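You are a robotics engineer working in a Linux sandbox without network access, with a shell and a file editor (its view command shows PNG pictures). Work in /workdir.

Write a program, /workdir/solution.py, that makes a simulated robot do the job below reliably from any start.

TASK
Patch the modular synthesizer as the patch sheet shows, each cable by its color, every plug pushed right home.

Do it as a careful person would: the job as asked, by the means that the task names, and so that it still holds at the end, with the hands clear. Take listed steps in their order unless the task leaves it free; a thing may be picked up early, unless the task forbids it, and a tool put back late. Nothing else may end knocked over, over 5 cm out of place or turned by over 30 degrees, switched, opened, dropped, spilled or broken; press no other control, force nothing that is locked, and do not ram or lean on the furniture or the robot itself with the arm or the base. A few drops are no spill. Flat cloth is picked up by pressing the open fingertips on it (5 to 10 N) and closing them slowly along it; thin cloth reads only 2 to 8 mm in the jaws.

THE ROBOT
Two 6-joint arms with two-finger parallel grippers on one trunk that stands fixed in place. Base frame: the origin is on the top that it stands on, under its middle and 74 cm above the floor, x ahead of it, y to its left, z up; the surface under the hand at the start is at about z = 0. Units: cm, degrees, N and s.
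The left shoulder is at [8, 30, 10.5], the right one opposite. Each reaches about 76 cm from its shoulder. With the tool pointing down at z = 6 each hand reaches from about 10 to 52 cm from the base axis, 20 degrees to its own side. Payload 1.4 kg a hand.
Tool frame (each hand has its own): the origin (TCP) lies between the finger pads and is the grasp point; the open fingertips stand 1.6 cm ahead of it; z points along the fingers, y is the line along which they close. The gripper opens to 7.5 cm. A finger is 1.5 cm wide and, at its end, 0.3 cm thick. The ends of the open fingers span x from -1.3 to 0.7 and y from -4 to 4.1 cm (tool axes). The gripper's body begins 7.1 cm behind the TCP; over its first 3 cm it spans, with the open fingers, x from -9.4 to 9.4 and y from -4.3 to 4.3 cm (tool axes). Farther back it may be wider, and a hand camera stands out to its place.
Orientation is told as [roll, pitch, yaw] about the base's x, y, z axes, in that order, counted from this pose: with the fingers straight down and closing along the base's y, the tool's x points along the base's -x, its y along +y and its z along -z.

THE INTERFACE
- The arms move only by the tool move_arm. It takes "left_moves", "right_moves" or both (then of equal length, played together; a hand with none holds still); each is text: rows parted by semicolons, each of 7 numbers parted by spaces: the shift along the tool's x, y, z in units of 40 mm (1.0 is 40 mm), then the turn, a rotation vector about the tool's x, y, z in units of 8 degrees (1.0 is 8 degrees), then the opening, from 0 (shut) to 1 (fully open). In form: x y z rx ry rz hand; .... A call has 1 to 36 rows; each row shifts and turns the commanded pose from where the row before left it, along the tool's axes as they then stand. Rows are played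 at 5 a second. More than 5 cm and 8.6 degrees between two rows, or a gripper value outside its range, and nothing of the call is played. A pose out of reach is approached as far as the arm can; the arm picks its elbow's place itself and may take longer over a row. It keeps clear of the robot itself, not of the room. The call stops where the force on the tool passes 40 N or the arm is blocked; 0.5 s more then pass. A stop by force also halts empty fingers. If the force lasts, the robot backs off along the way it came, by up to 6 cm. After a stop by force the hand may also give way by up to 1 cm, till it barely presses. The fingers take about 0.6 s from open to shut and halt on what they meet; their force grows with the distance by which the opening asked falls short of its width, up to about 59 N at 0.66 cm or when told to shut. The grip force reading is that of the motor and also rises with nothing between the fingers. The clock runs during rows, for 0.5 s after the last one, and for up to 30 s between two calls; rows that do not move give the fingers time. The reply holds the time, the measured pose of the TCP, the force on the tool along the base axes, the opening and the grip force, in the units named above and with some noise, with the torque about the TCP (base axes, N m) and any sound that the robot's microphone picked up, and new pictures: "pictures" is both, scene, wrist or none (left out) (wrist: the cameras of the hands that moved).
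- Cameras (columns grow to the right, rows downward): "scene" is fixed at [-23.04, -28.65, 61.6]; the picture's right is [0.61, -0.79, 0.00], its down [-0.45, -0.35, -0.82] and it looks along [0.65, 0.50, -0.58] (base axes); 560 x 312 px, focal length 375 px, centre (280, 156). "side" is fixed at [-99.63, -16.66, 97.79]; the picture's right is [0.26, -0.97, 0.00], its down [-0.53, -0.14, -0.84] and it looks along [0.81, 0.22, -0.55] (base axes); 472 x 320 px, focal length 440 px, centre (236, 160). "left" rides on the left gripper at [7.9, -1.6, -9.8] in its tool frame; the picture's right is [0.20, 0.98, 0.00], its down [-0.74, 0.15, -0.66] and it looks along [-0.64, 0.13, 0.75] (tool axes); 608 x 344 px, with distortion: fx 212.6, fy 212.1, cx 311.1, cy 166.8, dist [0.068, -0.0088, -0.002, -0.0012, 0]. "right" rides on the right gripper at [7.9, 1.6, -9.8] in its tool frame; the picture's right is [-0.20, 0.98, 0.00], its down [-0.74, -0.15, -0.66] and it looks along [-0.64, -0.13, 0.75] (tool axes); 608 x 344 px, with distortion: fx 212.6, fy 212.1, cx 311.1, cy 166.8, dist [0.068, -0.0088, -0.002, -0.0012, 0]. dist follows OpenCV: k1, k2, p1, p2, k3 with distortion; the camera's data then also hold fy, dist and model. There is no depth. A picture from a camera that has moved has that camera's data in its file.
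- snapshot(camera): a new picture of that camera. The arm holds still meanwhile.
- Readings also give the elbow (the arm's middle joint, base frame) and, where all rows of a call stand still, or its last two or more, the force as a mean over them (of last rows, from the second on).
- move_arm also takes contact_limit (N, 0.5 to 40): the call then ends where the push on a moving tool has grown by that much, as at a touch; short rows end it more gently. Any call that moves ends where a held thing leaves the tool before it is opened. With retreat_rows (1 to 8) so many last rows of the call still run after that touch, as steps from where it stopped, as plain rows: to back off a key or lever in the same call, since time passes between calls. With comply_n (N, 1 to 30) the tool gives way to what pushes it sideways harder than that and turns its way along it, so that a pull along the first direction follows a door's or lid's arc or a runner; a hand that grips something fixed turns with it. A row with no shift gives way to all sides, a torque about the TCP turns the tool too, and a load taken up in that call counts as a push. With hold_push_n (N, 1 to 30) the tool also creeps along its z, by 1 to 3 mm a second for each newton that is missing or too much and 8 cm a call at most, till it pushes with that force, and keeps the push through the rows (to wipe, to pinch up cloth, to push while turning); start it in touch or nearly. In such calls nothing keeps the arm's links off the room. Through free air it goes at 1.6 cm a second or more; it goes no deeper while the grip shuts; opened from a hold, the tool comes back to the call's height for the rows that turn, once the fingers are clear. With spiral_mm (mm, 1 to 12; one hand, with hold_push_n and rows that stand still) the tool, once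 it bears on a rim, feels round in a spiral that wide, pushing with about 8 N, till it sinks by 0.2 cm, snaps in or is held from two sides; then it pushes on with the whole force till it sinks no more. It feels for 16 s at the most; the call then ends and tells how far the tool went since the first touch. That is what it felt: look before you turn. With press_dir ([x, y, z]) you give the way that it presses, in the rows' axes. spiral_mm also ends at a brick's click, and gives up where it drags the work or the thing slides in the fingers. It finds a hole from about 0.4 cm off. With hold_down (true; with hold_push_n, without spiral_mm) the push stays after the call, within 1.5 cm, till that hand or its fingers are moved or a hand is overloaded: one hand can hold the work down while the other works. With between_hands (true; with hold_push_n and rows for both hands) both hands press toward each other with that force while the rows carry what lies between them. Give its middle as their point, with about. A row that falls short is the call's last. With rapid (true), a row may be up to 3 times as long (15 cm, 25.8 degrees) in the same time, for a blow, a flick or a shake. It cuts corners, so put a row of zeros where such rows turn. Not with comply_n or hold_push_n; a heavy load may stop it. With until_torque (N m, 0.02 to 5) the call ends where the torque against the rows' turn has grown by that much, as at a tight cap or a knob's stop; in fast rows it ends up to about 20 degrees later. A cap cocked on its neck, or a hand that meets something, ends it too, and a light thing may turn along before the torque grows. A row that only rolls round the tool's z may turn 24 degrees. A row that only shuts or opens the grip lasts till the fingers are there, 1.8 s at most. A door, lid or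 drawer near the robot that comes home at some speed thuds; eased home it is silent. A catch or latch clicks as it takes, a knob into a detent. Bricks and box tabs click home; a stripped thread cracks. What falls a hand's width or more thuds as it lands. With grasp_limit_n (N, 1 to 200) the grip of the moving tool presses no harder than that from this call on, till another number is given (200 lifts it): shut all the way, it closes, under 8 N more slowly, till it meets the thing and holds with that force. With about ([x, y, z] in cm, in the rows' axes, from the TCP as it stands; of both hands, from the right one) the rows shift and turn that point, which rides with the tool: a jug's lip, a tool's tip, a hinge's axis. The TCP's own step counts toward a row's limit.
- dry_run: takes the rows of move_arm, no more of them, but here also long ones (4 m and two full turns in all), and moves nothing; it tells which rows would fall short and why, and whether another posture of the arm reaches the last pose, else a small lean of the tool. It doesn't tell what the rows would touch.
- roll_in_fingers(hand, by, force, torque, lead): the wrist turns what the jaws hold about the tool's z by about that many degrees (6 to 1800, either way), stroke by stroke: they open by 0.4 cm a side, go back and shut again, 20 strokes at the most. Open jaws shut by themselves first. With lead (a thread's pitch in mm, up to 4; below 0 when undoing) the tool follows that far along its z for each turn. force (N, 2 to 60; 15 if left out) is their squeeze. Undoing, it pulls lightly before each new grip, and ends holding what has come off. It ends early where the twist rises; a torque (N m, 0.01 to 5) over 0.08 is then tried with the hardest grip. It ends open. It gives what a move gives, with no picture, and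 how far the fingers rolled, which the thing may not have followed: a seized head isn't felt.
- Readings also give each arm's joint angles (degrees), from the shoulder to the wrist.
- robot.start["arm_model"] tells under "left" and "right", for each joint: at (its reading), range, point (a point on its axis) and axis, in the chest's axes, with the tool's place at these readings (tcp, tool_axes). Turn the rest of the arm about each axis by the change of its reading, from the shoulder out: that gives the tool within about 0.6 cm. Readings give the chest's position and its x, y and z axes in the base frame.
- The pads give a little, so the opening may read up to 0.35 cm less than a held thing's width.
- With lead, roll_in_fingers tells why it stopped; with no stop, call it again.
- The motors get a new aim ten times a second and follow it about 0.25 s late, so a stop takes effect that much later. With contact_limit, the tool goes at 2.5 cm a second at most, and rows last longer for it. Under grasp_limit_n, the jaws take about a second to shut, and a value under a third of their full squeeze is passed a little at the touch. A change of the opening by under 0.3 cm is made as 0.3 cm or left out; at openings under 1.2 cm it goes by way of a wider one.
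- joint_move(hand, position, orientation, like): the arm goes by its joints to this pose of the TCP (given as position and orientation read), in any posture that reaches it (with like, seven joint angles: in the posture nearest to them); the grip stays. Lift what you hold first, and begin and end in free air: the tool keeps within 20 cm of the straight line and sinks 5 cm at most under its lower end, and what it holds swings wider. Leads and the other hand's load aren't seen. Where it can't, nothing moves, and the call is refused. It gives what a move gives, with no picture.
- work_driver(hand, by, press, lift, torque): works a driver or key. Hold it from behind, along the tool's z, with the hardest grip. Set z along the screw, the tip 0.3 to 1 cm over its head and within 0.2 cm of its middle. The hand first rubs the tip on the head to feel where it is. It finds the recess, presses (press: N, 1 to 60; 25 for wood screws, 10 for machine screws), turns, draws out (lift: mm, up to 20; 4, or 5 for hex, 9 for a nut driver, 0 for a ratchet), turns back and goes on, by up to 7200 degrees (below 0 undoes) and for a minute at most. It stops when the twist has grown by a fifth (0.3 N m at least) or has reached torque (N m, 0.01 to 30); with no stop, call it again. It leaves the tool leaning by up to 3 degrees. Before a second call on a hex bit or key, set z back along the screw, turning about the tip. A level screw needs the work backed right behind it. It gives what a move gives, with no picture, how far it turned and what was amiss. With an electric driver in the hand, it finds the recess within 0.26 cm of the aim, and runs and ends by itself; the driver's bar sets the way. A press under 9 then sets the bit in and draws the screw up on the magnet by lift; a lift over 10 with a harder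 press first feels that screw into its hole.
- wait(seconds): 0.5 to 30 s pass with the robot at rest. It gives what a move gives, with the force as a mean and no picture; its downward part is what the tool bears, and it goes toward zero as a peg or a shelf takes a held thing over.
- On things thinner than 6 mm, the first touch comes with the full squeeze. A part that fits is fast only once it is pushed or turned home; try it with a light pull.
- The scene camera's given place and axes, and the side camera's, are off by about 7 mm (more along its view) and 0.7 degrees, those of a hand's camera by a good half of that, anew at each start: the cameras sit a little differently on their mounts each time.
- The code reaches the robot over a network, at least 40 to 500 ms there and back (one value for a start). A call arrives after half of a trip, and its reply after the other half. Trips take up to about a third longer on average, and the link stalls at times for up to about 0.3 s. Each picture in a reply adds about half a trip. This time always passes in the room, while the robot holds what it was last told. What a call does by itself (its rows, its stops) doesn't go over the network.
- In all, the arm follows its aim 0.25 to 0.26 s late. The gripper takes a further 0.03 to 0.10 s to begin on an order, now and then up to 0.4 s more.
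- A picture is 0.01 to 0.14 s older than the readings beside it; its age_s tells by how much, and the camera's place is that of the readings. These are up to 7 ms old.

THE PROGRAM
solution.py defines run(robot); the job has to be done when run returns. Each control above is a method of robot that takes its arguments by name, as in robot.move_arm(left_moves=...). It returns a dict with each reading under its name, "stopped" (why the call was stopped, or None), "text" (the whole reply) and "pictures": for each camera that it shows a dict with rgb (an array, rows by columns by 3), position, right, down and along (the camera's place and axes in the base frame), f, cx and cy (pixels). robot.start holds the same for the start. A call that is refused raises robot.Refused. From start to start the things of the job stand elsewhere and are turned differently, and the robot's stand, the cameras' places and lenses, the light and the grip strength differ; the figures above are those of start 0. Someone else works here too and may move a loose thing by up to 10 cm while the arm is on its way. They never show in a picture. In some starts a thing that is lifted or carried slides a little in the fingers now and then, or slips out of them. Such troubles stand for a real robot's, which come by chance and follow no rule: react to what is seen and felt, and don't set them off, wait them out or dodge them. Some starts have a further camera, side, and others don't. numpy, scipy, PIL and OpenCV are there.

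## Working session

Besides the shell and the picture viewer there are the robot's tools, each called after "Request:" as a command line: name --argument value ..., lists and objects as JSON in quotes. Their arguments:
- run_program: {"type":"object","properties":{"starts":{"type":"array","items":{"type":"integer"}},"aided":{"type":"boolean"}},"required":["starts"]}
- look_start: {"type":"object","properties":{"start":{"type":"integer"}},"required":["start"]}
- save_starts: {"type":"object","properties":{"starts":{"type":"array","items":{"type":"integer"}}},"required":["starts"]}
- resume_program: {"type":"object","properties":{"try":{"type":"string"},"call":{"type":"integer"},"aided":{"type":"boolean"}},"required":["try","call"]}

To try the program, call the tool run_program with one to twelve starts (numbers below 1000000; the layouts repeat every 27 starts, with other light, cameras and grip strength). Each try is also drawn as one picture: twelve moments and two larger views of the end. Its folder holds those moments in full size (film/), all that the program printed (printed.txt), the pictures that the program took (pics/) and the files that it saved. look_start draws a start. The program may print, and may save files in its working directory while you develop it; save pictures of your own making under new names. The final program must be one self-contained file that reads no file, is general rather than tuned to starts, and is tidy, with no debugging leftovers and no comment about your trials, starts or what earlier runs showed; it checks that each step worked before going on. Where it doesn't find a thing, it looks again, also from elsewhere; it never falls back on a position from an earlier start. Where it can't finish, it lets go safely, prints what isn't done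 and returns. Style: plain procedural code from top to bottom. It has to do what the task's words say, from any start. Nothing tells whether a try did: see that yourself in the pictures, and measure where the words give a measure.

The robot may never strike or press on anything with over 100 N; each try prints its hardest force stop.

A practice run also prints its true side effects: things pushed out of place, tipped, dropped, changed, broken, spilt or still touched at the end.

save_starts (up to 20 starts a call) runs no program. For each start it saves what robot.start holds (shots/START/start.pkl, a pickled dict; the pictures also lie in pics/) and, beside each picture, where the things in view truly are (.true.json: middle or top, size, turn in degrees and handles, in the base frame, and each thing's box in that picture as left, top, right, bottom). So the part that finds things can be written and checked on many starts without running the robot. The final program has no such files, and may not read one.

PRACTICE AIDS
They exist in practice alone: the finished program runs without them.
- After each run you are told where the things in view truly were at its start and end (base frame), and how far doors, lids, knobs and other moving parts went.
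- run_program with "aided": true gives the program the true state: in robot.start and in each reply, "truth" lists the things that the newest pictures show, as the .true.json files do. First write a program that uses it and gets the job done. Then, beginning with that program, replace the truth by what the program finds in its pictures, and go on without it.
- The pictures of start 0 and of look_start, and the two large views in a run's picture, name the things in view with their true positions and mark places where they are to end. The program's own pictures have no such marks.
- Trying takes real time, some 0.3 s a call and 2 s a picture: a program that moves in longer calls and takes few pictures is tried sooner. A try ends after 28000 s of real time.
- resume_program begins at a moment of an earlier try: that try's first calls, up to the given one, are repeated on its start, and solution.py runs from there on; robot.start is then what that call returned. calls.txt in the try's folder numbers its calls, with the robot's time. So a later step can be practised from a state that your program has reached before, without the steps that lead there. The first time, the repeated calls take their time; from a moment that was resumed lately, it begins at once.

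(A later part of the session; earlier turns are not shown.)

```bash
cd /workdir && cat src/i_plug.py src/j_plan.py
```

```text
# ---------------------------------------------------------------- seeing plugs
# A plug is six numbers: the middle of its body, and the direction in which its pin points.

TIP = 2.75  # from the body's middle to the pin's tip
PIN = 1.4
PLUG_RADIUS = 0.6
HUES = {"red": 4, "yellow": 43, "green": 128, "blue": 218}
COLOURS = (*HUES, "white")
# Half of a plug's outline: along its axis, across, ahead on an end's ellipse; the normal across and ahead; a weight.
HALF_OUTLINE = np.float32([(s, 0.6, 0, 1, 0, 1) for s in np.linspace(-1.15, 1.15, 6)]
                          + [(1.35, 0.42, 0.43, 0, 1, 1.2), (1.35, 0.29, 0.52, 0, 1, 1.2), (-1.35, 0.52, -0.3, 0, -1, 0.6),
                             (-1.7, 0.35, 0, 1, 0, 0.8), (-2.0, 0.3, 0, 1, 0, 0.8), (-2.3, 0.25, 0, 1, 0, 0.7),
                             (-2.9, 0.18, 0, 1, 0, 0.5), (-3.3, 0.18, 0, 1, 0, 0.3)]
                          + [(s, 0.175, 0, 1, 0, 0.4) for s in (1.7, 2.0, 2.3)])
OUTLINE = np.vstack([HALF_OUTLINE, HALF_OUTLINE * np.float32([1, -1, 1, -1, 1, 1])])
ON_PIN = OUTLINE[:, 0] > 1.5


def table_points(view, pixels, height):
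    sight = rays(view, pixels)
    return view["p"] + sight * ((view["p"][2] - height) / np.maximum(-sight[..., 2:], 0.02))


def balanced(view):
    """The picture with the colour cast taken out, by the grey of the table."""
    if "balanced" not in view:
        rows, columns = np.mgrid[4:view["grey"].shape[0]:8, 4:view["grey"].shape[1]:8]
        spots = table_points(view, np.stack([columns, rows], -1), 0)
        table = (length(spots - [30, 0, 0]) < 50) & (spots[..., 0] > 0) & (in_axes(world.room, spots)[..., 1] < 5)
        table &= (view["free"][rows, columns] > 0) & (view["grey"][rows, columns] > 25) & (synth_distance(spots) > 4)
        if table.sum() > 150:
            colours = view["rgb"][rows, columns][table] + 1.0
            world.balance[view["name"]] = np.median(colours / colours.mean(1, keepdims=True), 0)
        view["balanced"] = view["rgb"] / np.float32(world.balance.get(view["name"], 1))
    return view["balanced"]


def tint(view, colour):
    """How much each pixel looks like plastic of a colour, from 0 to 1."""
    if colour not in view:
        hue, saturation, value = cv2.split(cv2.cvtColor(blur(balanced(view), 0.6), cv2.COLOR_RGB2HSV))
        if colour == "white":
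            light = value * (1 - saturation)
            size = int(np.clip(2.6 * view["lens"][0] / max(view["p"][2] - 5, 10), 9, 55)) | 1
            darkest = cv2.morphologyEx(blur(value, 1.5), cv2.MORPH_OPEN, np.ones((size, size), np.uint8))
            around = np.sqrt(darkest * cv2.medianBlur(np.uint8(np.minimum(value, 255)), size))
            view[colour] = np.clip(np.log((light + 15) / (around + 15)) / 0.5 - 0.2, 0, 1) * np.clip(2.2 - 5 * saturation, 0, 1)
        else:
            off = np.abs((hue - HUES[colour] + 180) % 360 - 180) / (1.8 if colour in ("green", "blue") else 1)
            view[colour] = np.clip((saturation * value / (value + 12) - 0.2) / 0.25, 0, 1) * np.clip((24 - off) / 10, 0, 1)
    return view[colour]


def behind_synth(eye, points):
    """Whether the synthesizer's case hides points from an eye."""
    start, way = in_axes(world.panel, eye), (points - eye) @ world.panel[1] + 1e-9
    low, high = (np.array([-20.3, -6.8, -9]) - start) / way, (np.array([20.3, 6.8, -0.1]) - start) / way
    return np.maximum(np.minimum(low, high).max(-1), 0) < np.minimum(np.maximum(low, high).min(-1), 1)


def outline_pixels(view, plugs, reach):
    """For each plug, the pixels that lie by reach (cm) inside and outside the points of its outline."""
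    middles, ways = np.float32(plugs[:, :3]), np.float32(plugs[:, 3:])
    sight = unit(middles - view["p"])
    across = unit(np.cross(ways, sight))
    ahead = np.cross(sight, across)
    frames = np.stack([ways, across, ahead * np.abs((ways * sight).sum(-1, keepdims=True))], 1)
    points = middles[:, None] + OUTLINE[:, :3] @ frames
    normals = OUTLINE[:, 3:5] @ np.stack([across, ahead], 1)
    inward = np.where(OUTLINE[:, 4] == 0, np.minimum(reach, np.abs(OUTLINE[:, 1])), reach)
    return project(view, points - normals * inward[:, None]), project(view, points + normals * reach)


def likeness(view, colour, plugs, sharp=False):
    """How well each plug fits the view, up to about 1: by areas of colour, or by sharp edges."""
    pixel = float(length(plugs[:, :3].mean(0) - view["p"])) / view["lens"][0]
    inside, outside = outline_pixels(view, plugs, 0.9 * pixel if sharp else max(0.2, pixel))
    seen = sample(view["free"], inside) * sample(view["free"], outside)
    own = sample(tint(view, colour), inside)
    if sharp:
        step = length(sample(balanced(view), inside) - sample(balanced(view), outside))
        evidence = 2 * step / (step + 50) * np.where(ON_PIN, 0.8, 0.3 + 0.7 * own)
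    else:
        evidence = (1.3 * own - 0.3 - sample(tint(view, colour), outside)) * ~ON_PIN
        opposite = np.roll(np.where(seen, evidence, 1), len(HALF_OUTLINE), 1)
        evidence = 0.4 * evidence + 0.6 * np.minimum(evidence, opposite)
    return (seen * evidence) @ OUTLINE[:, 5] / OUTLINE[~ON_PIN, 5].sum() * ~behind_synth(view["p"], plugs[:, :3])


def implausibility(plugs):
    """A penalty for plugs that reach into the table or the synthesizer, and small ones for those that don't rest on them."""
    ends = plugs[:, None, :3] + plugs[:, None, 3:] * np.array([TIP, 1.35, -1.35])[:, None]
    sunk = np.maximum([0, 0.45, 0.45] - np.minimum(ends[..., 2], synth_distance(ends)), 0).max(1)
    heights = ends[..., 2] - floor_under(ends) - PLUG_RADIUS
    return 0.3 * sunk + 0.04 * np.tanh(np.abs(heights[:, 1:]).sum(1) / 0.8) + 0.08 * np.tanh(np.maximum(heights[:, 0], 0) / 0.8)


def lies_flat(plug):
    return plug[2] - floor_under(plug[:3]) < PLUG_RADIUS + 0.7 and abs(plug[5]) < 0.25


def settled(plug):
    """A plug that lies nearly flat, with its middle at the height that this implies."""
    if not lies_flat(plug):
        return plug
    rise = plug[5] if abs(plug[5]) > 0.05 else 0
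    return normal_plugs(np.r_[plug[:2], floor_under(plug[:3]) + PLUG_RADIUS + 1.35 * abs(rise), plug[3:5], rise])


def climb(score, start, spread, rounds=7, count=120):
    """Seeks the best of some numbers near a start by drawing ever closer around the best so far."""
    best, top, covariance = start, -np.inf, np.diag(np.square(spread))
    for _ in range(rounds):
        trials = np.vstack([best, world.dice.multivariate_normal(best, covariance, count, method="cholesky")])
        scores = score(trials)
        elite = trials[np.argsort(-scores)[:count // 8]]
        covariance = 0.25 * covariance + 0.75 * (elite - best).T @ (elite - best) / len(elite)
        best, top = elite[0], scores.max()
    return best, top


def normal_plugs(numbers):
    return np.concatenate([numbers[..., :3], unit(numbers[..., 3:])], -1)


def fit_plug(views, colour, plug):
    """The plug near a given one that fits the views best, and how well."""
    def score(trials):
        plugs = normal_plugs(trials)
        return np.mean([likeness(view, colour, plugs) for view in views], 0) - implausibility(plugs)

    best, top = climb(score, plug, np.repeat((0.3, 0.15), 3))
    return normal_plugs(best), top


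def adjusted(view, colour, plug, changes):
    """The plug that fits a view best when changed by about as much as each of some changes, and how well it fits."""
    def score(shares):
        plugs = normal_plugs(plug + shares @ changes)
        return (likeness(view, colour, plugs) + likeness(view, colour, plugs, True)) / 2 - 0.005 * (shares ** 2).sum(-1)

    best, top = climb(score, np.zeros(len(changes)), np.ones(len(changes)), count=40 * len(changes))
    return normal_plugs(plug + best @ changes), top


def shifting(v):
    return np.r_[v, 0, 0, 0]


def tilting(v):
    return np.r_[0, 0, 0, v]


def refit_plug(view, colour, plug, normal):
    """The plug, shifted and turned in a plane until it fits a view best, and how well that is."""
    across = unit(np.cross(normal, plug[3:]))
    return adjusted(view, colour, plug, [shifting(0.5 * across), shifting(0.5 * np.cross(normal, across)), tilting(0.1 * across)])


def sharpened(views, colour, plug):
    """The plug with the direction that its edges show in the views."""
    fits = [refit_plug(view, colour, plug, unit(plug[:3] - view["p"]))[0] for view in views]
    normals = np.array([np.cross(unit(fit[:3] - view["p"]), fit[3:]) for fit, view in zip(fits, views)])
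    return settled(np.r_[plug[:3], unit(np.linalg.solve(normals.T @ normals + 0.03 * np.eye(3), plug[3:]))])


def on_table(spots):
    return (spots[:, 0] > -10) & (box_distance(in_axes(world.room, spots), (-65, -52, -9), (65, 25, 0)) < 0)


def blob_pixels(view, colour):
    """The middles of patches of a colour that are about as thick as a plug."""
    thickness = cv2.distanceTransform(np.uint8(tint(view, colour) > 0.45) * view["free"], cv2.DIST_L2, 5)
    smooth = blur(thickness, 2.5)
    pixels = np.argwhere((smooth >= cv2.dilate(smooth, np.ones((7, 7), np.uint8))) & (thickness > 1.3))[:, ::-1]
    if not len(pixels):
        return pixels
    spots = table_points(view, pixels, PLUG_RADIUS)
    radii = thickness[pixels[:, 1], pixels[:, 0]] * length(spots - view["p"]) / view["lens"][0]
    return pixels[(radii > 0.3) & (radii < 2.2) & on_table(spots)]


def cord_exit(view, colour):
    """A place on the table where a cord of a colour runs out of the view, or None."""
    rim = view["free"] > cv2.erode(view["free"], np.ones((9, 9), np.uint8), borderValue=0)
    pixels = np.argwhere(rim & (tint(view, colour) > 0.6))[:, ::-1]
    if not len(pixels):
        return None
    spots = table_points(view, pixels, 0)
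    spots = spots[on_table(spots) & (in_axes(world.room, spots)[:, 1] < 8) & ~behind_synth(view["p"], spots)]
    return world.dice.choice(spots) if len(spots) > 5 else None


def sphere_directions(count):
    heights = np.linspace(-1, 1, count + 2)[1:-1]
    return heading(137.5 * np.arange(count)) * np.sqrt(1 - heights ** 2)[:, None] + UP * heights[:, None]


def find_plugs(views, colour, flat=False):
    """The loose plugs of a colour that some views show, each with its likeness, the best first."""
    trials, level = [], heading(np.arange(0, 360, 15))
    for view, pixel in [(view, pixel) for view in views for pixel in blob_pixels(view, colour)]:
        spot = table_points(view, pixel, PLUG_RADIUS)
        plugs = [np.hstack([spot + level * along, level]) for along in (-0.4, 0.4)]
        if not flat:
            ways = sphere_directions(70)
            spots = spot - unit(spot - view["p"]) * np.arange(0.5, length(spot - view["p"]) - 9, 0.7)[:, None]
            spots = spots[(spots[:, 2] < 13) & (synth_distance(spots) > 0.3) & (synth_distance(spots) < 12)]
            plugs += [np.hstack([np.tile(place, (len(ways), 1)), ways]) for place in spots]
        plugs = np.vstack(plugs)
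        plugs = plugs[room_distance(plugs[:, :3], 21) > 0.2]
        if len(plugs):
            scores = np.mean([likeness(v, colour, plugs) for v in views], 0) - implausibility(plugs)
            best = np.argmax(scores)
            turned = np.argmax(scores - 9 * (plugs[:, 3:] @ plugs[best, 3:] > 0.3))
            trials += [(plugs[i], scores[i]) for i in (best, turned) if scores[i] > 0.05]
    trials.sort(key=lambda trial: -trial[1])
    fits = sorted((fit_plug(views, colour, plug) for plug, _ in trials[:8 * len(views)]), key=lambda fit: -fit[1])
    found = []
    for plug, score in fits:
        seated = any(rod_distance(plug[:3], *rod[:2]) < 1.1 for rod in standing_rods())
        if score > 0.35 and not seated and all(rod_distance(plug[:3], p[:3] - 2 * p[3:], p[:3] + 2 * p[3:]) > 1 for p, _ in found):
            found.append((plug, score))
    return found


# ---------------------------------------------------------------- choosing grasps and insertions
# A grasp's slant is the angle between fingers and plug. The tool leans by as much when the plug stands in a jack.

PINCH = np.array([-0.35, 0, 0.6])  # where the plug's axis passes between the pads, in tool axes
LEAD = 0.5  # from there on to the middle of the plug's body
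FLAT_SLANT = 56  # the least with which a plug can be taken that lies flat on the table
USEFUL_SLANTS = (12, 20, 28, 36, 44, 50, FLAT_SLANT, 61)
STEEP_SLANTS = tuple(range(70, 131, 10))  # a plug so held has to be set down and taken anew
WRONG_SLANTS = tuple(range(-140, 0, 10))  # a plug so held can only be moved
LAG_LIMIT = np.array([8.8, 8.6, 8.8, 11.8, 11.8, 11.8])  # degrees; a joint that trails more counts as blocked
FIRM = 30.0  # N
NARROW_GAP = 1.8
GRAZE = 1.0  # by so much the open fingers may be too wide for the room beside a plug


def held_at(slant):
    way = about_axis(1, slant)[..., 2]
    return np.concatenate([PINCH + LEAD * way, way], -1)


def slant_of(held):
    return math.degrees(math.atan2(held[3], held[5]))


def lead_of(held):
    return (held[:3] - PINCH) @ held[3:]


def pivot_of(held):
    """The point of the tool about which a held plug turns between the pads."""
    return held[:3] - lead_of(held) * held[3:]


def grasp_axes(plug, slant, spin):
    way = plug[3:]
    level = unit(np.cross(UP, way) + 1e-6)
    return np.column_stack([np.cross(level, way), level, way]) @ about_axis(2, spin) @ about_axis(1, -np.asarray(slant))


def lowest_finger(p, R, gap, part=slice(None)):
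    fingers = hand_balls(1, gap)[0][part]
    return (p[..., 2:] + R[..., 2, :] @ fingers[:, :3].T - fingers[:, 3]).min(-1)


def grasp_place(plug, R, gap, aside):
    """Where the tool has a plug between its pads, and how far the floor makes it stay short of that."""
    p = plug[:3] - plug[3:] * LEAD - R @ PINCH + aside * R[..., 1]
    short = np.maximum(floor_under(plug[:3]) - lowest_finger(p, R, gap), 0)
    return p + UP * short[..., None], short


def plug_rod(plug):
    return plug[:3] + plug[3:] * 1.2, plug[:3] - plug[3:] * 1.6, PLUG_RADIUS


def grasps(arm, plug, loose, gap, skew, aside):
    """The ways in which an arm can take a plug from among loose ones, each with its cost.

    With a skew the fingers turn the plug as they close; set aside, they fit in beside something and push the plug off it.
    """
    slant, spin = grid(USEFUL_SLANTS + STEEP_SLANTS + WRONG_SLANTS, np.arange(0, 360, 7.5))
    gap, R, floor = gap + abs(skew) / 30, about_axis(2, skew) @ grasp_axes(plug, slant, spin), floor_under(plug[:3])
    p, short = grasp_place(plug, R, gap, aside)
    q, gate = joints_of(arm, p, R), joints_of(arm, p + 5 * way_out(R), R)
    room = np.minimum(joint_room(q), joint_room(gate) + 2)
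    rolled = np.degrees(np.arcsin(np.abs(R[:, 2, 1]))) * (plug[2] - floor < 2.2)
    fit = np.flatnonzero((room > 2.5) & (short < 1.1) & (rolled < 24) & (R[:, 2, 2] < -0.3))
    cost = 0.2 * np.maximum(10 - room, 0) + 5 * short + 25 * np.maximum(short - 0.6, 0) + 0.05 * rolled + 0.01 * np.abs(q[:, 4])
    cost += 0.1 * abs(skew) + 3 * abs(aside)
    q, gate, rods = q[fit], gate[fit], standing_rods()
    clear = np.minimum(clearance(arm, q, gap - GRAZE, rods, floor), clearance(arm, gate, gap, rods) - 0.5)
    cost[fit] += 4 * np.maximum(1 - clear, 0) + 6 * np.clip(-clearance(arm, q, gap, cord_rods(), floor), 0, 1.5)
    cost[fit] += np.interp(clearance(arm, q, gap, rods + [plug_rod(near) for near in loose], floor), (-0.7, -0.3, 0.4), (16, 3, 0))
    return [SimpleNamespace(arm=arm, plug=plug, slant=slant[i], R=R[i], gap=gap, aside=aside, cost=cost[i]) for i in fit[clear > 0.1]]


def upright_pose(held, tip, azimuth):
    """Tool poses that stand the held plug upright with its tip at a place."""
    way = held[3:]
    side = unit([0, 1, 0] - way * way[1])
    R = pointing(azimuth, 0) @ np.array([np.cross(side, way), side, way])
    return tip - R @ (held[:3] + TIP * way), R


def strength(arm, q, point):
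    """With how many newtons the arm can push down at a point."""
    return (LAG_LIMIT * STIFFNESS / (np.abs(joint_torques(arm, q, point, -UP)) + 1e-6)).min(-1)


def pushing_slant(arm, jack, azimuths):
    """For each azimuth, the slant at which a plug is best pushed home, and the force that is to be had there."""
    slants, rods, forces = np.array([14, 19, 24, 29, 34, 40]), standing_rods(jack), []
    for slant in slants:
        place = jack_place(jack)
        deep, high = (joints_of(arm, *upright_pose(held_at(slant), place - UP * depth, azimuths)) for depth in (PIN, -2))
        fit = (joint_room(deep) > 5) & (joint_room(high) > 2) & (clearance(arm, deep, 2.6, rods) > 0.2)
        forces.append(np.minimum(strength(arm, deep, place), FIRM + 0.01 * slant) * fit)
    return slants[np.argmax(forces, 0)], np.max(forces, 0)


def insertions(arm, held, jack):
    """The azimuths from which an arm can put the held plug into a jack, and their costs, the best first."""
    place, rods = jack_place(jack), standing_rods(jack)
    facing = azimuth_of(world.panel[1][:, 1])
    azimuth = facing + np.arange(-80, 81, 8)
    p, R = upright_pose(held, place - UP * PIN / 2, azimuth)
    q, gate = joints_of(arm, p, R), joints_of(arm, p + UP * 5, R)
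    room = np.minimum(joint_room(q), joint_room(gate) + 2)
    clear = np.minimum(clearance(arm, q, 2.6, rods), clearance(arm, gate, 1.2, rods) - 0.5)
    force = pushing_slant(arm, jack, azimuth)[1]
    sight = place + (p + UP + R @ arm.mount[0] - place)[:, None] * np.linspace(0.1, 0.9, 17)[:, None]
    hidden = sum(rod_distance(sight, a, b + UP * 2).min(1) < 1.1 for a, b, _ in rods)
    cost = (4 * np.maximum(1 - clear, 0) + 0.2 * np.maximum(10 - room, 0) + 0.5 * np.maximum(FIRM - force, 0) + 1.5 * hidden
            + 0.025 * np.abs(q[:, 4]) + 0.02 * np.abs(azimuth - facing))
    order = [i for i in np.argsort(cost) if room[i] > 3 and clear[i] > 0.2 and force[i] > 17]
    return azimuth[order], cost[order]


def insertion_costs(arm, jack):
    """What it costs an arm to insert a plug that it holds at each slant that will do."""
    costs = {slant: insertions(arm, held_at(slant), jack)[1] for slant in USEFUL_SLANTS}
    costs = {slant: cost[0] + 0.05 * abs(slant - 30) + 0.2 * max(slant - FLAT_SLANT, 0) for slant, cost in costs.items() if len(cost)}
    return costs | {slant: costs[FLAT_SLANT] + 3 + 0.001 * (slant - 80) ** 2 for slant in STEEP_SLANTS if FLAT_SLANT in costs}
```

```bash
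cd /workdir && cat src/k_take.py
```

```text
# ---------------------------------------------------------------- finding and taking plugs

SURE = 0.6  # the likeness from which on a thing counts as a plug


def likely_spots(colour):
    """Places to look at for a loose plug of a colour, the likeliest first."""
    if colour in world.last_seen:
        yield world.last_seen[colour]
    for name in world.fixed_cameras:
        for plug, _ in find_plugs([snapshot(name)], colour, flat=True)[:1]:
            yield plug[:3]
    for uv in ((0, -20), (-27, -27), (27, -27), (0, -2), (-32, -8), (32, -8), (0, -40)):
        yield on_plane(world.panel, uv) * [1, 1, 0]


def plugs_near(spot, colour):
    """The loose plugs of a colour that are found by looking at a spot and along their cord, each seen from two sides."""
    views = [look_at(handiest(spot), spot, (24, 30, 38), (50, 70, 88))]
    for _ in range(4):
        found = find_plugs(views[-2:], colour)
        if len(views) > 1 and found and found[0][1] > SURE:
            world.search_views = views[-2:]
            return [sharpened(views[-2:], colour, plug) for plug, score in found if score > SURE]
        found = found or find_plugs(views[-1:], colour)
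        spot = found[0][0][:3] if found else cord_exit(views[-1], colour)
        if spot is None:
            break
        if found:
            way = azimuth_of(found[0][0][3:])
            views.append(look_at(handiest(spot), spot, (18, 23, 29), (30, 42, 55), views[-2:], (way - 90, way + 90)))
        else:
            views.append(look_at(handiest(spot), spot, (30, 38), (50, 70, 88), views[-1:]))
    return []


def neighbours(colour):
    """The loose plugs of other colours that the last search showed; where they are is noted for later."""
    plugs = []
    for own in (own for own in COLOURS if own != colour):
        for plug, score in find_plugs(world.search_views, own, flat=True):
            plugs.append(plug)
            if score > 0.8:
                world.last_seen.setdefault(own, plug[:3])
    return plugs


def locate(colour):
    for spot in likely_spots(colour):
        with suppress(RuntimeError):
            plugs = plugs_near(spot, colour)
            if plugs:
                world.last_seen[colour] = plugs[0][:3]
                return plugs
    return []


def choose_grasp(plugs, colour, costs, whim):
    """The best grasp on one of the plugs; one that can't be followed by an insertion costs more. Whim varies the choice."""
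    options, detour, around = [], 14 if tether(colour) is None else 25, plugs + neighbours(colour)
    for arm, plug in product(ARMS, plugs):
        loose = [near for near in around if 0.8 < length(near[:3] - plug[:3]) < 15]
        wide = 3.0 if lies_flat(plug) else 3.8
        jaws = [(wide, skew, 0) for skew in range(-60, 61, 20)] + [(NARROW_GAP, 0, aside) for aside in (-0.45, 0, 0.45)]
        for gap, skew, aside in jaws:
            bias = 2 * (gap < wide) + world.dice.uniform(0, 4 * whim)
            for grasp in grasps(arm, plug, loose, gap, skew, aside):
                onward = costs[arm.name].get(grasp.slant, detour + 0.03 * angle_between(grasp.R[:, 2], -UP))
                options.append((grasp.cost + onward + bias + world.dice.uniform(0, whim), grasp))
    if not options:
        raise RuntimeError("the plug is out of reach")
    return min(options, key=lambda option: option[0])[1]


def swing(a, b):
    """The least rotation that takes one direction to another."""
    return turn(unit(np.cross(a, b)) * angle_between(a, b))


def held_plug(arm):
    p, R = true_pose(arm)
    return np.r_[p + R @ arm.held[:3], R @ arm.held[3:]]


def hold(arm, plug):
    """Notes that the hand holds a plug that is so placed now."""
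    p, R = true_pose(arm)
    arm.held = np.r_[(plug[:3] - p) @ R, plug[3:] @ R]


def check_held(arm):
    """Corrects the held plug's place by the hand's own camera, as far as that can tell: not along the line of sight."""
    view = see(arm)
    plug, side = held_plug(arm), true_pose(arm)[1][:, 1]
    across = unit(np.cross(plug[:3] - view["p"], side))
    plug, score = adjusted(view, arm.colour, plug, [shifting(0.5 * across), shifting(0.08 * side)])
    if score > 0.25:
        hold(arm, plug)


def close_on(arm, plug, grounded):
    """Shuts the fingers on a plug, which grounded fingertips pick up from what it lies on, and checks the grip."""
    p, R = true_pose(arm)
    arm.held = None
    grip(arm, 0, picture=True)
    if not 0.85 < arm.width < 1.35:
        raise RuntimeError("the fingers did not close on the plug's body")
    lifted = grounded * (lowest_finger(p, R, 1.1, slice(4)) - floor_under(plug[:3]))
    arm.held, arm.taken_as = normal_plugs(np.r_[(plug[:3] + lifted * UP - p) @ R, plug[3:] @ R] * [1, 0, 1, 1, 0, 1]), R
    check_held(arm)
    if slant_of(arm.held) > 0 and not -0.7 < lead_of(arm.held) < 1.45:
        arm.held = None
        raise RuntimeError("the grip is too near an end of the plug")
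    withdraw(arm, 4)


def pick_up(arm, plug, R, aside, halt):
    """Brings the open fingers around a plug, looking at it anew now and at a halt on the way, and lifts it."""
    for off in (halt, 0):
        view = see(arm)
        refit, score = refit_plug(view, arm.colour, plug, UP if lies_flat(plug) else unit(plug[:3] - view["p"]))
        if score < 0.3:
            raise RuntimeError("the plug is not where it was")
        plug, R = refit, swing(plug[3:], refit[3:]) @ R
        place, short = grasp_place(plug, R, arm.gap, aside)
        if off or short:
            follow(arm, line_to(arm, place + off * way_out(R), R), speed=0.3, picture=off > 0)
        else:
            reach(arm, place, R)
    grounded = lies_flat(plug) and short > 0
    if grounded:
        press(arm, true_pose(arm)[0], [(0.3, 0, 0.7), (0.6, 0, 0.7), (0.6, 0, 0.7)])
    close_on(arm, plug, grounded)


def take(grasp, colour):
    arm, plug, R = grasp.arm, grasp.plug, grasp.R
    take_turn(arm)
    arm.gap, arm.colour = grasp.gap, colour
    travel(arm, [joints_of(arm, grasp_place(plug, R, grasp.gap, grasp.aside)[0] + 5 * way_out(R), R)], picture=True)
    pick_up(arm, plug, R, grasp.aside, 2.2)


def clutter(colour, points):
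    """How much of other cables the last search showed around points on the table, from 0 to 1."""
    ring, most = np.vstack([heading(np.arange(0, 360, 15)) * radius for radius in (1, 2, 3, 4)]), 0
    for view in world.search_views:
        shown = np.max([tint(view, c) for c in COLOURS if c != colour], 0) * view["free"]
        most = np.maximum(most, sample(shown, project(view, points[:, None] + ring)).mean(1) ** 0.5)
    return most


def table_spots(colour):
    """Open places on the table for a plug of a colour, and a cost for each."""
    spots = np.column_stack(grid(np.arange(4, 56, 2.5), np.arange(-62, 63, 2.5), [PLUG_RADIUS]))
    local = in_axes(world.panel, spots)
    spots = spots[(np.abs(local[:, 0]) < 42) & (local[:, 1] > -42) & (synth_distance(spots) > 5)]
    if tether(colour) is None:
        strain = 0
    else:
        spots = spots[length(spots - tether(colour)) < 30]
        strain = 0.3 * np.maximum(length(spots - tether(colour)) - 21, 0)
    return spots, strain + 6 * clutter(colour, spots) + world.dice.uniform(0, 0.7, len(spots))


def take_anew(arm):
    """Sets the held plug flat on the table, tilts the hand over it and takes it again, at a useful slant."""
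    plug, (spots, cost) = held_plug(arm), table_spots(arm.colour)
    lead, pivot = lead_of(arm.held), pivot_of(arm.held)
    index, azimuth = grid(range(len(spots)), np.arange(0, 360, 15))
    spots, cost = spots[index.astype(int)], cost[index.astype(int)]
    tilts = np.linspace(90 - min(angle_between(arm.held[3:], UP), 130), 90 - FLAT_SLANT, 13)
    R = pointing(azimuth[:, None], tilts, 180)
    p = spots[:, None] - R @ pivot
    p[..., 2] -= lowest_finger(p, R, 1.1)
    q = joints_of(arm, p[:, ::6], R[:, ::6])
    cost += 0.08 * length(spots - plug[:3]) + 0.2 * np.maximum(12 - joint_room(q).min(1), 0) + 0.02 * np.abs(q[:, -1, 4])
    cost += 0.02 * angle_between(heading(azimuth), arm.taken_as @ arm.held[3:] * [1, 1, 0])
    fit = np.flatnonzero(joint_room(q).min(1) > 5)
    fit = fit[np.argsort(cost[fit])[:1500]]
    fit = fit[clearance(arm, q[fit], 1.6, cord_rods(), 0).min(1) > 1.5][:12]
    best = fit[travel(arm, joints_of(arm, p[fit, 0] + 3 * UP, R[fit, 0]), picture=True)]
    see(arm)
    follow(arm, line_to(arm, p[best, 0] + 0.3 * UP, R[best, 0]), speed=0.3)
    grip(arm, 0, squeeze=LIGHT_SQUEEZE)
    rows = [0, 0, *range(len(tilts)), -1, -1]
    bear(arm, p[best, rows] - 0.2 * UP, R[best, rows], 3)
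    (p, R), way = true_pose(arm), heading(azimuth[best])
    arm.held, world.last_seen[arm.colour] = None, spots[best]
    grip(arm, NARROW_GAP, picture=True)
    pick_up(arm, np.r_[(p + R @ pivot + lead * way)[:2], PLUG_RADIUS, way], pointing(azimuth[best], tilts[-1], 180), 0, 0.3)


def flat_grasp_costs(plugs, costs):
    """Roughly, what it would cost to take and insert each of many plugs that lie on the table."""
    best, azimuth = np.full(len(plugs), 30.0), azimuth_of(plugs[:, 3:])
    for arm, slant in product(ARMS, (FLAT_SLANT, 90)):
        R = pointing(azimuth[:, None] + [-20, 0, 20], 90 - slant, 180)
        q = joints_of(arm, plugs[:, None, :3] + UP, R)
        cramped = np.maximum(12 - joint_room(q).min(1), 0) + 4 * np.maximum(2.5 - clearance(arm, q[:, 1], 3.0, [], 0), 0)
        best = np.minimum(best, costs[arm.name].get(slant, 30) + 0.5 * cramped)
    return best


def lay_down(arm, costs):
    """Draws the held plug to a place on the table where it can be taken for its jack, and lets it go."""
    plug, R, colour = held_plug(arm), arm.taken_as, arm.colour
    way = unit(R @ arm.held[3:] * [1, 1, 0])
    spots, cost = table_spots(colour)
    drags = (spots - plug[:3]) * [1, 1, 0]
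    swerve = np.degrees(np.arctan2(np.cross(way, drags)[:, 2], drags @ way))
    turns = about_axis(2, swerve * (1 - np.exp(-length(drags) / 12)))
    R = turns @ R
    p = spots - R @ arm.held[:3]
    p[:, 2] -= np.minimum(lowest_finger(p, R, 1.2), (p + R @ (arm.held[:3] + TIP * arm.held[3:]))[:, 2]) - 0.5
    cost += flat_grasp_costs(np.hstack([spots, turns @ way]), costs) + 0.06 * length(drags) + 0.015 * np.abs(swerve)
    cost += np.maximum(8 - length(drags), 0)
    ahead = p + UP * 3 - unit(drags) * np.minimum(length(drags) / 2, 8)[:, None]
    q, before = joints_of(arm, p, R), joints_of(arm, ahead, R)
    fit = np.flatnonzero(np.minimum(joint_room(q), joint_room(before)) > 5)
    fit = fit[np.minimum(*(clearance(arm, x[fit], 3.0, cord_rods(), 0) for x in (q, before))) > 1]
    fit = fit[np.argsort(cost[fit])[:12]]
    best = fit[travel(arm, before[fit])]
    follow(arm, line_to(arm, p[best], R[best]), speed=0.4)
    grip(arm, 3.0)
    arm.held, world.last_seen[colour] = None, spots[best]
    withdraw(arm, 5)


def fetch(colour, jack, whim):
    """Gets a plug into a hand that can insert it, first moving or turning it if it lies awkwardly.

    Returns that arm, or None if the plug seems to stand in the jack already.
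    """
    costs = {arm.name: insertion_costs(arm, jack) for arm in ARMS}
    for moves in range(4):
        plugs = locate(colour)
        if not plugs or any(rod_distance(plug[:3], jack_place(jack), jack_place(jack) + 3 * UP) < 0.8 and plug[5] < -0.8 for plug in plugs):
            world.filled[jack] = colour
            world.doubtful.add(jack)
            return None
        grasp = choose_grasp(plugs, colour, costs, whim + 0.5 * moves)
        take(grasp, colour)
        if grasp.slant in costs[grasp.arm.name]:
            if grasp.slant in STEEP_SLANTS:
                take_anew(grasp.arm)
            return grasp.arm
        lay_down(grasp.arm, costs)
    raise RuntimeError("the plug will not lie within reach")
```

```bash
cd /workdir && cat src/l_insert.py src/m_sheet.py src/x_start.py src/z_run.py
```

```text
# ---------------------------------------------------------------- inserting plugs

HOVER = 0.8  # the tip's height over the panel from which it is set down
STROKES = (0.35, -0.55, 0.7, -0.85, 1.0, -1.1, 0.6)  # the joints' play and give take up about half a centimetre of each


def tip_of(arm):
    plug = held_plug(arm)
    return plug[:3] + TIP * plug[3:]


def showing_postures(arm, jack, whim):
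    """Postures for an arm that holds its plug in front of a jack, and for the other, which sees it close by and half from the side."""
    helper = other(arm)
    along, back, height, swerve, tilt, roll = grid(range(-21, 22, 7), (17, 23), (8, 12), (-30, 0, 30), (30, 50, 70), range(-60, 61, 30))
    spots = on_plane(world.panel, np.column_stack([JACK_UV[jack][0] + along, -back])) + UP * height[:, None]
    R = pointing(azimuth_of(spots - arm.base) + swerve, tilt, roll)
    q = joints_of(arm, spots - R @ arm.held[:3], R)
    cost = 0.15 * np.abs(along) + among_cords(arm, q) + 0.1 * effort(q, arm.q) + 0.02 * np.abs(roll) + world.dice.uniform(0, 1, len(q))
    own, sign, spin = grid(free_postures(arm, q, standing_rods()), (1, -1), np.arange(0, 360, 30))
    own, face = own.astype(int), np.cross(arm.held[3:], [0, 1, 0])
    outward = np.einsum("nab,nb->na", R[own], 0.64 * face + 0.77 * sign[:, None] * [0, 1, 0])
    elevation = 90 - angle_between(outward, UP)
    looks = sighting(helper, spots[own], 19, azimuth_of(-outward), elevation, spin)[0]
    cost = cost[own] + among_cords(helper, looks) + 0.1 * effort(looks, helper.q) + 0.2 * np.maximum(25 - elevation, 0)
    backdrop = spots[own] - outward * (spots[own, 2:] / np.maximum(outward[:, 2:], 0.25))
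    cost += 5 * (in_axes(world.panel, backdrop)[:, 1] > -6) + world.dice.uniform(0, whim, len(cost))
    if tether(arm.colour) is not None:
        cost += 3 * np.maximum((outward * unit(tether(arm.colour) - spots[own])).sum(1), 0)
    fit = np.flatnonzero(joint_room(looks) > 8)
    for index in fit[np.argsort(cost[fit])[:2000]]:
        if clearance(helper, looks[index], helper.width, standing_rods() + arm_rods(arm, q[own[index]])) > 0.5:
            return q[own[index]], looks[index]
    raise RuntimeError("the plug can't be shown to the other hand")


def size_up(arm, jack, whim):
    """Measures how the plug sits in the fingers, which the hand's own camera can't tell, with the other's."""
    helper = other(arm)
    for attempt, enough in enumerate((0.45, 0.35, 0.25)):
        posture, look = showing_postures(arm, jack, whim + 6 * attempt)
        travel(arm, [posture])
        if arm.width < 0.85:
            raise RuntimeError("the plug has slipped")
        helper.parked, helper.gap = False, 0.3
        travel(helper, [look], picture=True)
        view, (p, R), plug = hand_view(helper), true_pose(arm), held_plug(arm)
        park(helper)
        near = finger_shapes(arm.width, np.sign((view["p"] - p) @ R[:, 1]))
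        view["free"] = view["free"] * uncovered(view, [p + shape @ R.T for shape in near])
        face = np.cross(plug[3:], R[:, 1])
        plug, score = adjusted(view, arm.colour, plug, [shifting(0.4 * plug[3:]), shifting(0.4 * face), tilting(0.2 * face)])
        if score > enough:
            hold(arm, plug)
            return
    raise RuntimeError("the plug is not to be seen in the fingers")


def set_down(arm, target, azimuth, rub):
    """Sets the tip down on the panel and maybe rubs it sideways, so that it drops into a hole nearby; tells where it ends."""
    hover = HOVER if rub else 2 * HOVER
    follow(arm, line_to(arm, *upright_pose(arm.held, target + UP * hover, azimuth)), speed=0.3, picture=True)
    see(arm)
    for _ in range(3):
        tip = tip_of(arm)
        fall = joint_ways(arm, tip)[1]
        miss = target + fall * hover / fall[2] - tip
        if length(miss - fall * miss[2] / fall[2]) > (0.08 if rub else 0.4) or abs(miss[2]) > 0.4:
            nudge(arm, tip, miss)
    sink = tip_of(arm)[2] - target[2] + (0.35 if rub else 0.7)
    steps = [(sink * share, 0, 0.7) for share in np.linspace(0.3, 1, 4 if rub else 7)] + [(sink, 0, 2.5 if rub else 1.5)] * 2
    if rub:
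        steps += [(sink, stroke, 2.5) for stroke in STROKES for _ in range(3)] + [(sink, 0, push) for push in (2.5, 5, 6, 6, 6)]
    if not press(arm, tip_of(arm), steps) or arm.width < 0.85:
        raise RuntimeError("the plug has slipped")
    relax(arm, picture=True)
    see(arm)
    return tip_of(arm)


def find_jack(arm, jack, azimuth):
    """Feels for a jack with the tip, along the line of sight, where pictures tell least; tells whether the tip sank in."""
    place = jack_place(jack)
    level = set_down(arm, place + heading(azimuth + 90), azimuth, rub=False)[2] - PANEL_HEIGHT
    for offset in (0, 0.2, -0.2, 0.4, -0.4):
        if abs(level) > 0.8:
            break
        miss = set_down(arm, place + (offset - 0.1) * heading(azimuth) + level * UP, azimuth, rub=True) - place
        if miss[2] > level - 0.2:
            level = miss[2]
        elif abs(miss @ heading(azimuth + 90)) < 0.35:
            hold(arm, np.r_[place + UP * (TIP + miss[2] - level), -UP])
            return True
    return False


def insert(arm, jack):
    """Brings the tip of the held plug into a jack; returns the hand's azimuth."""
    for attempt in range(3):
        size_up(arm, jack, 6 * attempt)
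        azimuths = insertions(arm, arm.held, jack)[0]
        if slant_of(arm.held) > 71 or not len(azimuths):
            take_anew(arm)
            continue
        track_panel()
        azimuth = azimuths[travel(arm, joints_of(arm, *upright_pose(arm.held, jack_place(jack) + UP * 4.5, azimuths)), picture=True)]
        check_held(arm)
        if find_jack(arm, jack, azimuth):
            world.filled[jack] = arm.colour
            world.home.discard(jack)
            return azimuth
        withdraw(arm, 4)
    raise RuntimeError("the plug did not find the jack")


def stand_up(arm, jack, azimuth):
    """Works the pin into the mouth of the jack, then turns the hand up over the lightly held plug, where the arm can push harder."""
    grip(arm, 0, squeeze=LIGHT_SQUEEZE)
    p, R = true_pose(arm)
    sways = 0.2 * np.sin(np.radians(np.arange(0, 721, 45)))
    most = min(0.9 * strength(arm, true_joints(arm), p), 12)
    bear(arm, p + sways[:, None] * heading(azimuth), R, np.linspace(6, most, len(sways)))
    relax(arm)
    (p, R), pivot = true_pose(arm), pivot_of(arm.held)
    turns = np.linspace(0, angle_between(R[:, 2], -UP) - pushing_slant(arm, jack, np.array([azimuth]))[0][0], 10)
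    axes = np.array([turn(heading(azimuth + 90) * angle) @ R for angle in turns])
    bear(arm, p + R @ pivot - axes @ pivot, axes, 4)
    relax(arm)
    p, R = true_pose(arm)
    hold(arm, np.r_[p + R @ pivot - lead_of(arm.held) * UP, -UP])


def push_in(arm, jack):
    """Pushes ever harder, rocking the hand about the pin, until the plug snaps home or the arm can do no more; lets it go."""
    most, place = min(strength(arm, true_joints(arm), jack_place(jack)), FIRM), jack_place(jack)
    grip(arm, 0, squeeze=30)
    for share, rock in ((0.45, 5), (0.7, 3.5), (1, 0)):
        if world.snapped or arm.width < 0.85:
            break
        if rock:
            p, R = true_pose(arm)
            turns = np.array([turn(R[:, 1] * rock * wave) for wave in np.sin(np.radians(np.arange(0, 361, 22.5)))])
            bear(arm, place + turns @ (p - place), turns @ R, share * most)
        else:
            press(arm, place, [(0.1, 0.1 * (-1) ** (row // 2), most) for row in range(7)])
    relax(arm)
    if not world.snapped and arm.held is not None:
        miss = tip_of(arm) - place
        if length(miss[:2]) > 1.2 or not 0.4 < -miss[2] < 1.5:
            del world.filled[jack]
            raise RuntimeError("the plug is not in the jack")
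    grip(arm, 2.6)
    arm.held = None


def pushing_pose(arm, jack, azimuth):
    slant = pushing_slant(arm, jack, np.array([azimuth]))[0][0]
    return upright_pose(held_at(slant), jack_place(jack) - UP * 0.6, azimuth)


def reach_for_standing(jack):
    """Brings open fingers over the plug that stands in a jack; returns the arm and the hand's azimuth."""
    options = [(cost + world.dice.uniform(0, 1.5), arm.side, azimuth) for arm in ARMS for slant in (24, 36)
               for azimuth, cost in zip(*insertions(arm, held_at(slant), jack))]
    if not options:
        raise RuntimeError("the jack is out of reach")
    _, side, azimuth = min(options)
    arm = LEFT if side == LEFT.side else RIGHT
    take_turn(arm)
    arm.gap = 2.6
    p, R = pushing_pose(arm, jack, azimuth)
    travel(arm, [joints_of(arm, p + 5 * way_out(R), R)], picture=True)
    see(arm)
    return arm, azimuth


def regrip(arm, jack, azimuth):
    """Takes a plug that stands in its jack from more above, where the arm can push harder."""
    get_in_step(arm)
    follow(arm, line_to(arm, *pushing_pose(arm, jack, azimuth)), speed=0.4, picture=True)
    see(arm)
    reach(arm, *pushing_pose(arm, jack, azimuth))
    grip(arm, 0)
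    if 0.85 < arm.width < 1.5:
        return
    if jack in world.doubtful:
        world.last_seen[world.filled.pop(jack)] = jack_place(jack)
    world.doubtful ^= {jack}
    raise RuntimeError("the fingers found no plug in the jack")


def plug_in(colour, jack, whim):
    """Puts a plug of a colour into a jack, unless one stands there, and pushes it until it snaps home."""
    world.snapped = False
    track_panel()
    arm = None if jack in world.filled else fetch(colour, jack, whim)
    if arm:
        azimuth = insert(arm, jack)
        stand_up(arm, jack, azimuth)
        push_in(arm, jack)
    else:
        arm, azimuth = reach_for_standing(jack)
    for _ in range(2):
        if not world.snapped:
            regrip(arm, jack, azimuth)
            push_in(arm, jack)
    world.last_seen[colour] = on_plane(world.panel, (JACK_UV[jack][0], -15)) * [1, 1, 0]
    withdraw(arm, 5)
    if not (world.snapped or jack in world.home):
        raise RuntimeError("the plug did not snap home")


def back_off(arm, jack):
    """After a mishap, the hand lays down what it holds, or else lets it go, and rises."""
    if arm.held is not None and arm.width > 0.5 and jack not in world.filled:
        with suppress(RuntimeError):
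            withdraw(arm, 4)
            take_turn(arm)
            lay_down(arm, {arm.name: insertion_costs(arm, jack) for arm in ARMS})
            return
    if arm.held is not None:
        world.last_seen[arm.colour], arm.held = true_pose(arm)[0] * [1, 1, 0], None
    get_in_step(arm)
    relax(arm)
    grip(arm, max(arm.gap, 2.6))
    if among_cords(arm, true_joints(arm)) > 0:
        with suppress(RuntimeError):
            withdraw(arm, 5)


def connect(colour, jack):
    """Tries several times to get a plug home in a jack; tells whether it did."""
    for attempt in range(6):
        try:
            plug_in(colour, jack, whim=0.6 * attempt)
            return True
        except RuntimeError:
            for arm in (arm for arm in ARMS if not arm.parked):
                back_off(arm, jack)
        if world.snapped:
            return True
    return False


def emptied():
    """Those of the filled jacks that two looks from above show empty, with nothing of their plug's colour over them."""
    middle, views, jacks = on_plane(world.panel, (0, -2)), [], []
    for _ in range(3):
        views.append(look_at(handiest(middle), middle, (32, 38), (50, 65), views))
    for jack, colour in world.filled.items():
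        body = jack_place(jack) + UP * np.linspace(0.5, 2.5, 5)[:, None]
        open_in = [view for view in views if "marks" in view and length(view["marks"][0] - JACK_UV[jack]).min() < 0.1]
        if len(open_in) > 1 and max(sample(tint(view, colour), project(view, body)).mean() for view in open_in) < 0.3:
            jacks.append(jack)
    return jacks


# ---------------------------------------------------------------- the patch sheet
# The sheet leans behind the synthesizer. It shows the panel with a dot on each jack in use, and a list of the cables below.

LIST_UV = np.array([(-17.0, -8.5 - 1.6 * line) for line in range(5)])


def sheet_plane(back, yaw):
    axes = world.room[1] @ about_axis(2, yaw) @ about_axis(0, 60)
    return on_plane(world.room, (0, back)) - UP * PANEL_HEIGHT + axes[:, 1] * 21.2, axes


def coloured_spots(view, plane, spots):
    """For each colour, which of some spots of the sheet has it; None unless that is clear."""
    def colours(uv):
        return sample(np.float32(view["rgb"]), project(view, on_plane(plane, uv)))

    paper = np.percentile(colours(np.column_stack(grid(np.arange(-14, 15), np.arange(-15, -8, 0.7)))), 80, axis=0)
    inks = colours(spots[:, None] + 0.2 * heading(np.arange(0, 360, 60))[:, :2]).mean(1) / (paper + 1)
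    hue, saturation, value = cv2.cvtColor(np.float32(inks)[None], cv2.COLOR_RGB2HSV)[0].T
    scores = {colour: saturation * np.minimum(3 * value, 1) * (1 - (((hue - own + 180) % 360 - 180) / 36) ** 2) for colour, own in HUES.items()}
    scores["white"] = 1.5 * (inks.min(1) - 0.55)
    best = {colour: int(np.argmax(score)) for colour, score in scores.items()}
    clear = all(np.sort(score)[-1] > 0.15 + max(np.sort(score)[-2], 0.05) for score in scores.values())
    return best if clear and len(set(best.values())) == len(COLOURS) else None


def patch_shown(view):
    """The cables' colours and their two jacks, in the order of the sheet's list, or None."""
    planes = [sheet_plane(back, yaw) for back in (6, 9, 12) for yaw in (-7, 0, 7)]
    _, shift, plane = max(((*best_shift(view, plane, 10.0), plane) for plane in planes), key=lambda match: match[0])
    plane = on_plane(plane, shift), plane[1]
    view = register(view, plane, (6, 2))
    if view is None:
        return None
    rows = {row: coloured_spots(view, plane, np.array([JACK_UV[row, column] for column in range(10)])) for row in ROW_V}
    lines = coloured_spots(view, plane, LIST_UV)
    if not (lines and all(rows.values())):
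        return None
    return [(colour, [(row, rows[row][colour]) for row in ROW_V]) for colour in sorted(lines, key=lines.get)]


def read_sheet():
    middle, views = on_plane(sheet_plane(10, 0), (0, -4)), []
    for arm in 3 * handiest(middle):
        with suppress(RuntimeError):
            views.append(look_at([arm], middle, (32, 38), (10, 25, 40), views, facing=[azimuth_of(world.room[1][:, 1])]))
            for view in [views[-1], *map(snapshot, world.fixed_cameras if len(views) > 2 else ())]:
                patch = patch_shown(view)
                if patch:
                    return patch
    raise RuntimeError("the patch sheet could not be read")
# ---------------------------------------------------------------- the job

def begin(robot):
    """Takes stock of the robot and finds the panel in the fixed cameras' pictures."""
    world.robot, world.dice = robot, np.random.default_rng(1)
    world.filled, world.doubtful, world.home, world.snapped = {}, set(), set(), False
    world.last_seen, world.search_views, world.balance = {}, [], {}
    world.fixed_cameras = [name for name in ("scene", "side") if name in robot.start["pictures"]]
    for index, arm in enumerate(ARMS):
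        arm.drawn = SimpleNamespace(base=np.array([6, 30 * arm.side, 10.5]), axes=np.eye(3))
        arm.states = 3 + index * len(ARM_DOUBT) + np.arange(len(ARM_DOUBT))
        arm.q, arm.held, arm.parked, arm.in_step, arm.calibrated = None, None, False, True, False
        arm.lag, arm.way = np.array([-FRICTION, FRICTION]), np.zeros(6)
    take_reply(robot.start)
    for arm in ARMS:
        p, R = tool_pose(arm.drawn, arm.q)
        view = view_of(arm.name, robot.start["pictures"][arm.name])
        arm.drawn.mount = (view["p"] - p) @ R, R.T @ view["R"]
        arm.aim, arm.gap, arm.squeeze = arm.q, min(arm.width, FULL_GAP), FULL_SQUEEZE
    fixed = [view_of(name, robot.start["pictures"][name]) for name in world.fixed_cameras]
    _, place, view = max(((*find_panel(view), view) for view in fixed), key=lambda match: match[0])
    closer = panel_near(view, place)
    world.overseer, world.overseen = view["name"], place if closer is None else closer
    set_state(np.r_[place, ARM_GUESS, ARM_GUESS])
    world.doubt = np.diag(np.r_[3, 3, 2.5, ARM_DOUBT, ARM_DOUBT] ** 2)
    world.room = world.panel
    for arm in ARMS:
        centres, radii = robot_balls(arm, arm.q, FULL_GAP)
        arm.at_rest = arm_rods(arm, arm.q)
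        arm.wall = max(21.0, float((in_axes(world.room, centres)[:, 1] + radii).max()))


def prepare():
    """Calibrates both arms against the panel and reads the sheet; returns the colour that belongs in each jack."""
    for arm in sorted(ARMS, key=lambda arm: -length(arm.base - world.panel[0])):
        calibrate(arm)
    pin_panel()
    return {jack: colour for colour, jacks in read_sheet() for jack in jacks}


def patch(wanted, undone):
    """Plugs in what is undone, and strikes off what it has done; then goes over the panel once more."""
    for _ in range(2):
        for jack in list(undone):
            if connect(wanted[jack], jack):
                undone.remove(jack)
                world.home.add(jack)
        with suppress(RuntimeError):
            for jack in emptied():
                del world.filled[jack]
                undone += [jack] * (jack not in undone)
        if not undone:
            return


def run(robot):
    begin(robot)
    try:
        wanted = prepare()
    except RuntimeError as trouble:
        print(f"Nothing is patched: {trouble}.")
        return
    undone = list(wanted)
    try:
        patch(wanted, undone)
        for arm in ARMS:
            with suppress(RuntimeError):
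                take_turn(arm)
    except InterruptedError as trouble:
        print(f"Stopped with open jaws: {trouble}.")
    for row, column in undone:
        print(f"Not done: the {wanted[row, column]} plug in {row}put {column % 2 + 1} of the {MODULES[column // 2]}.")
```

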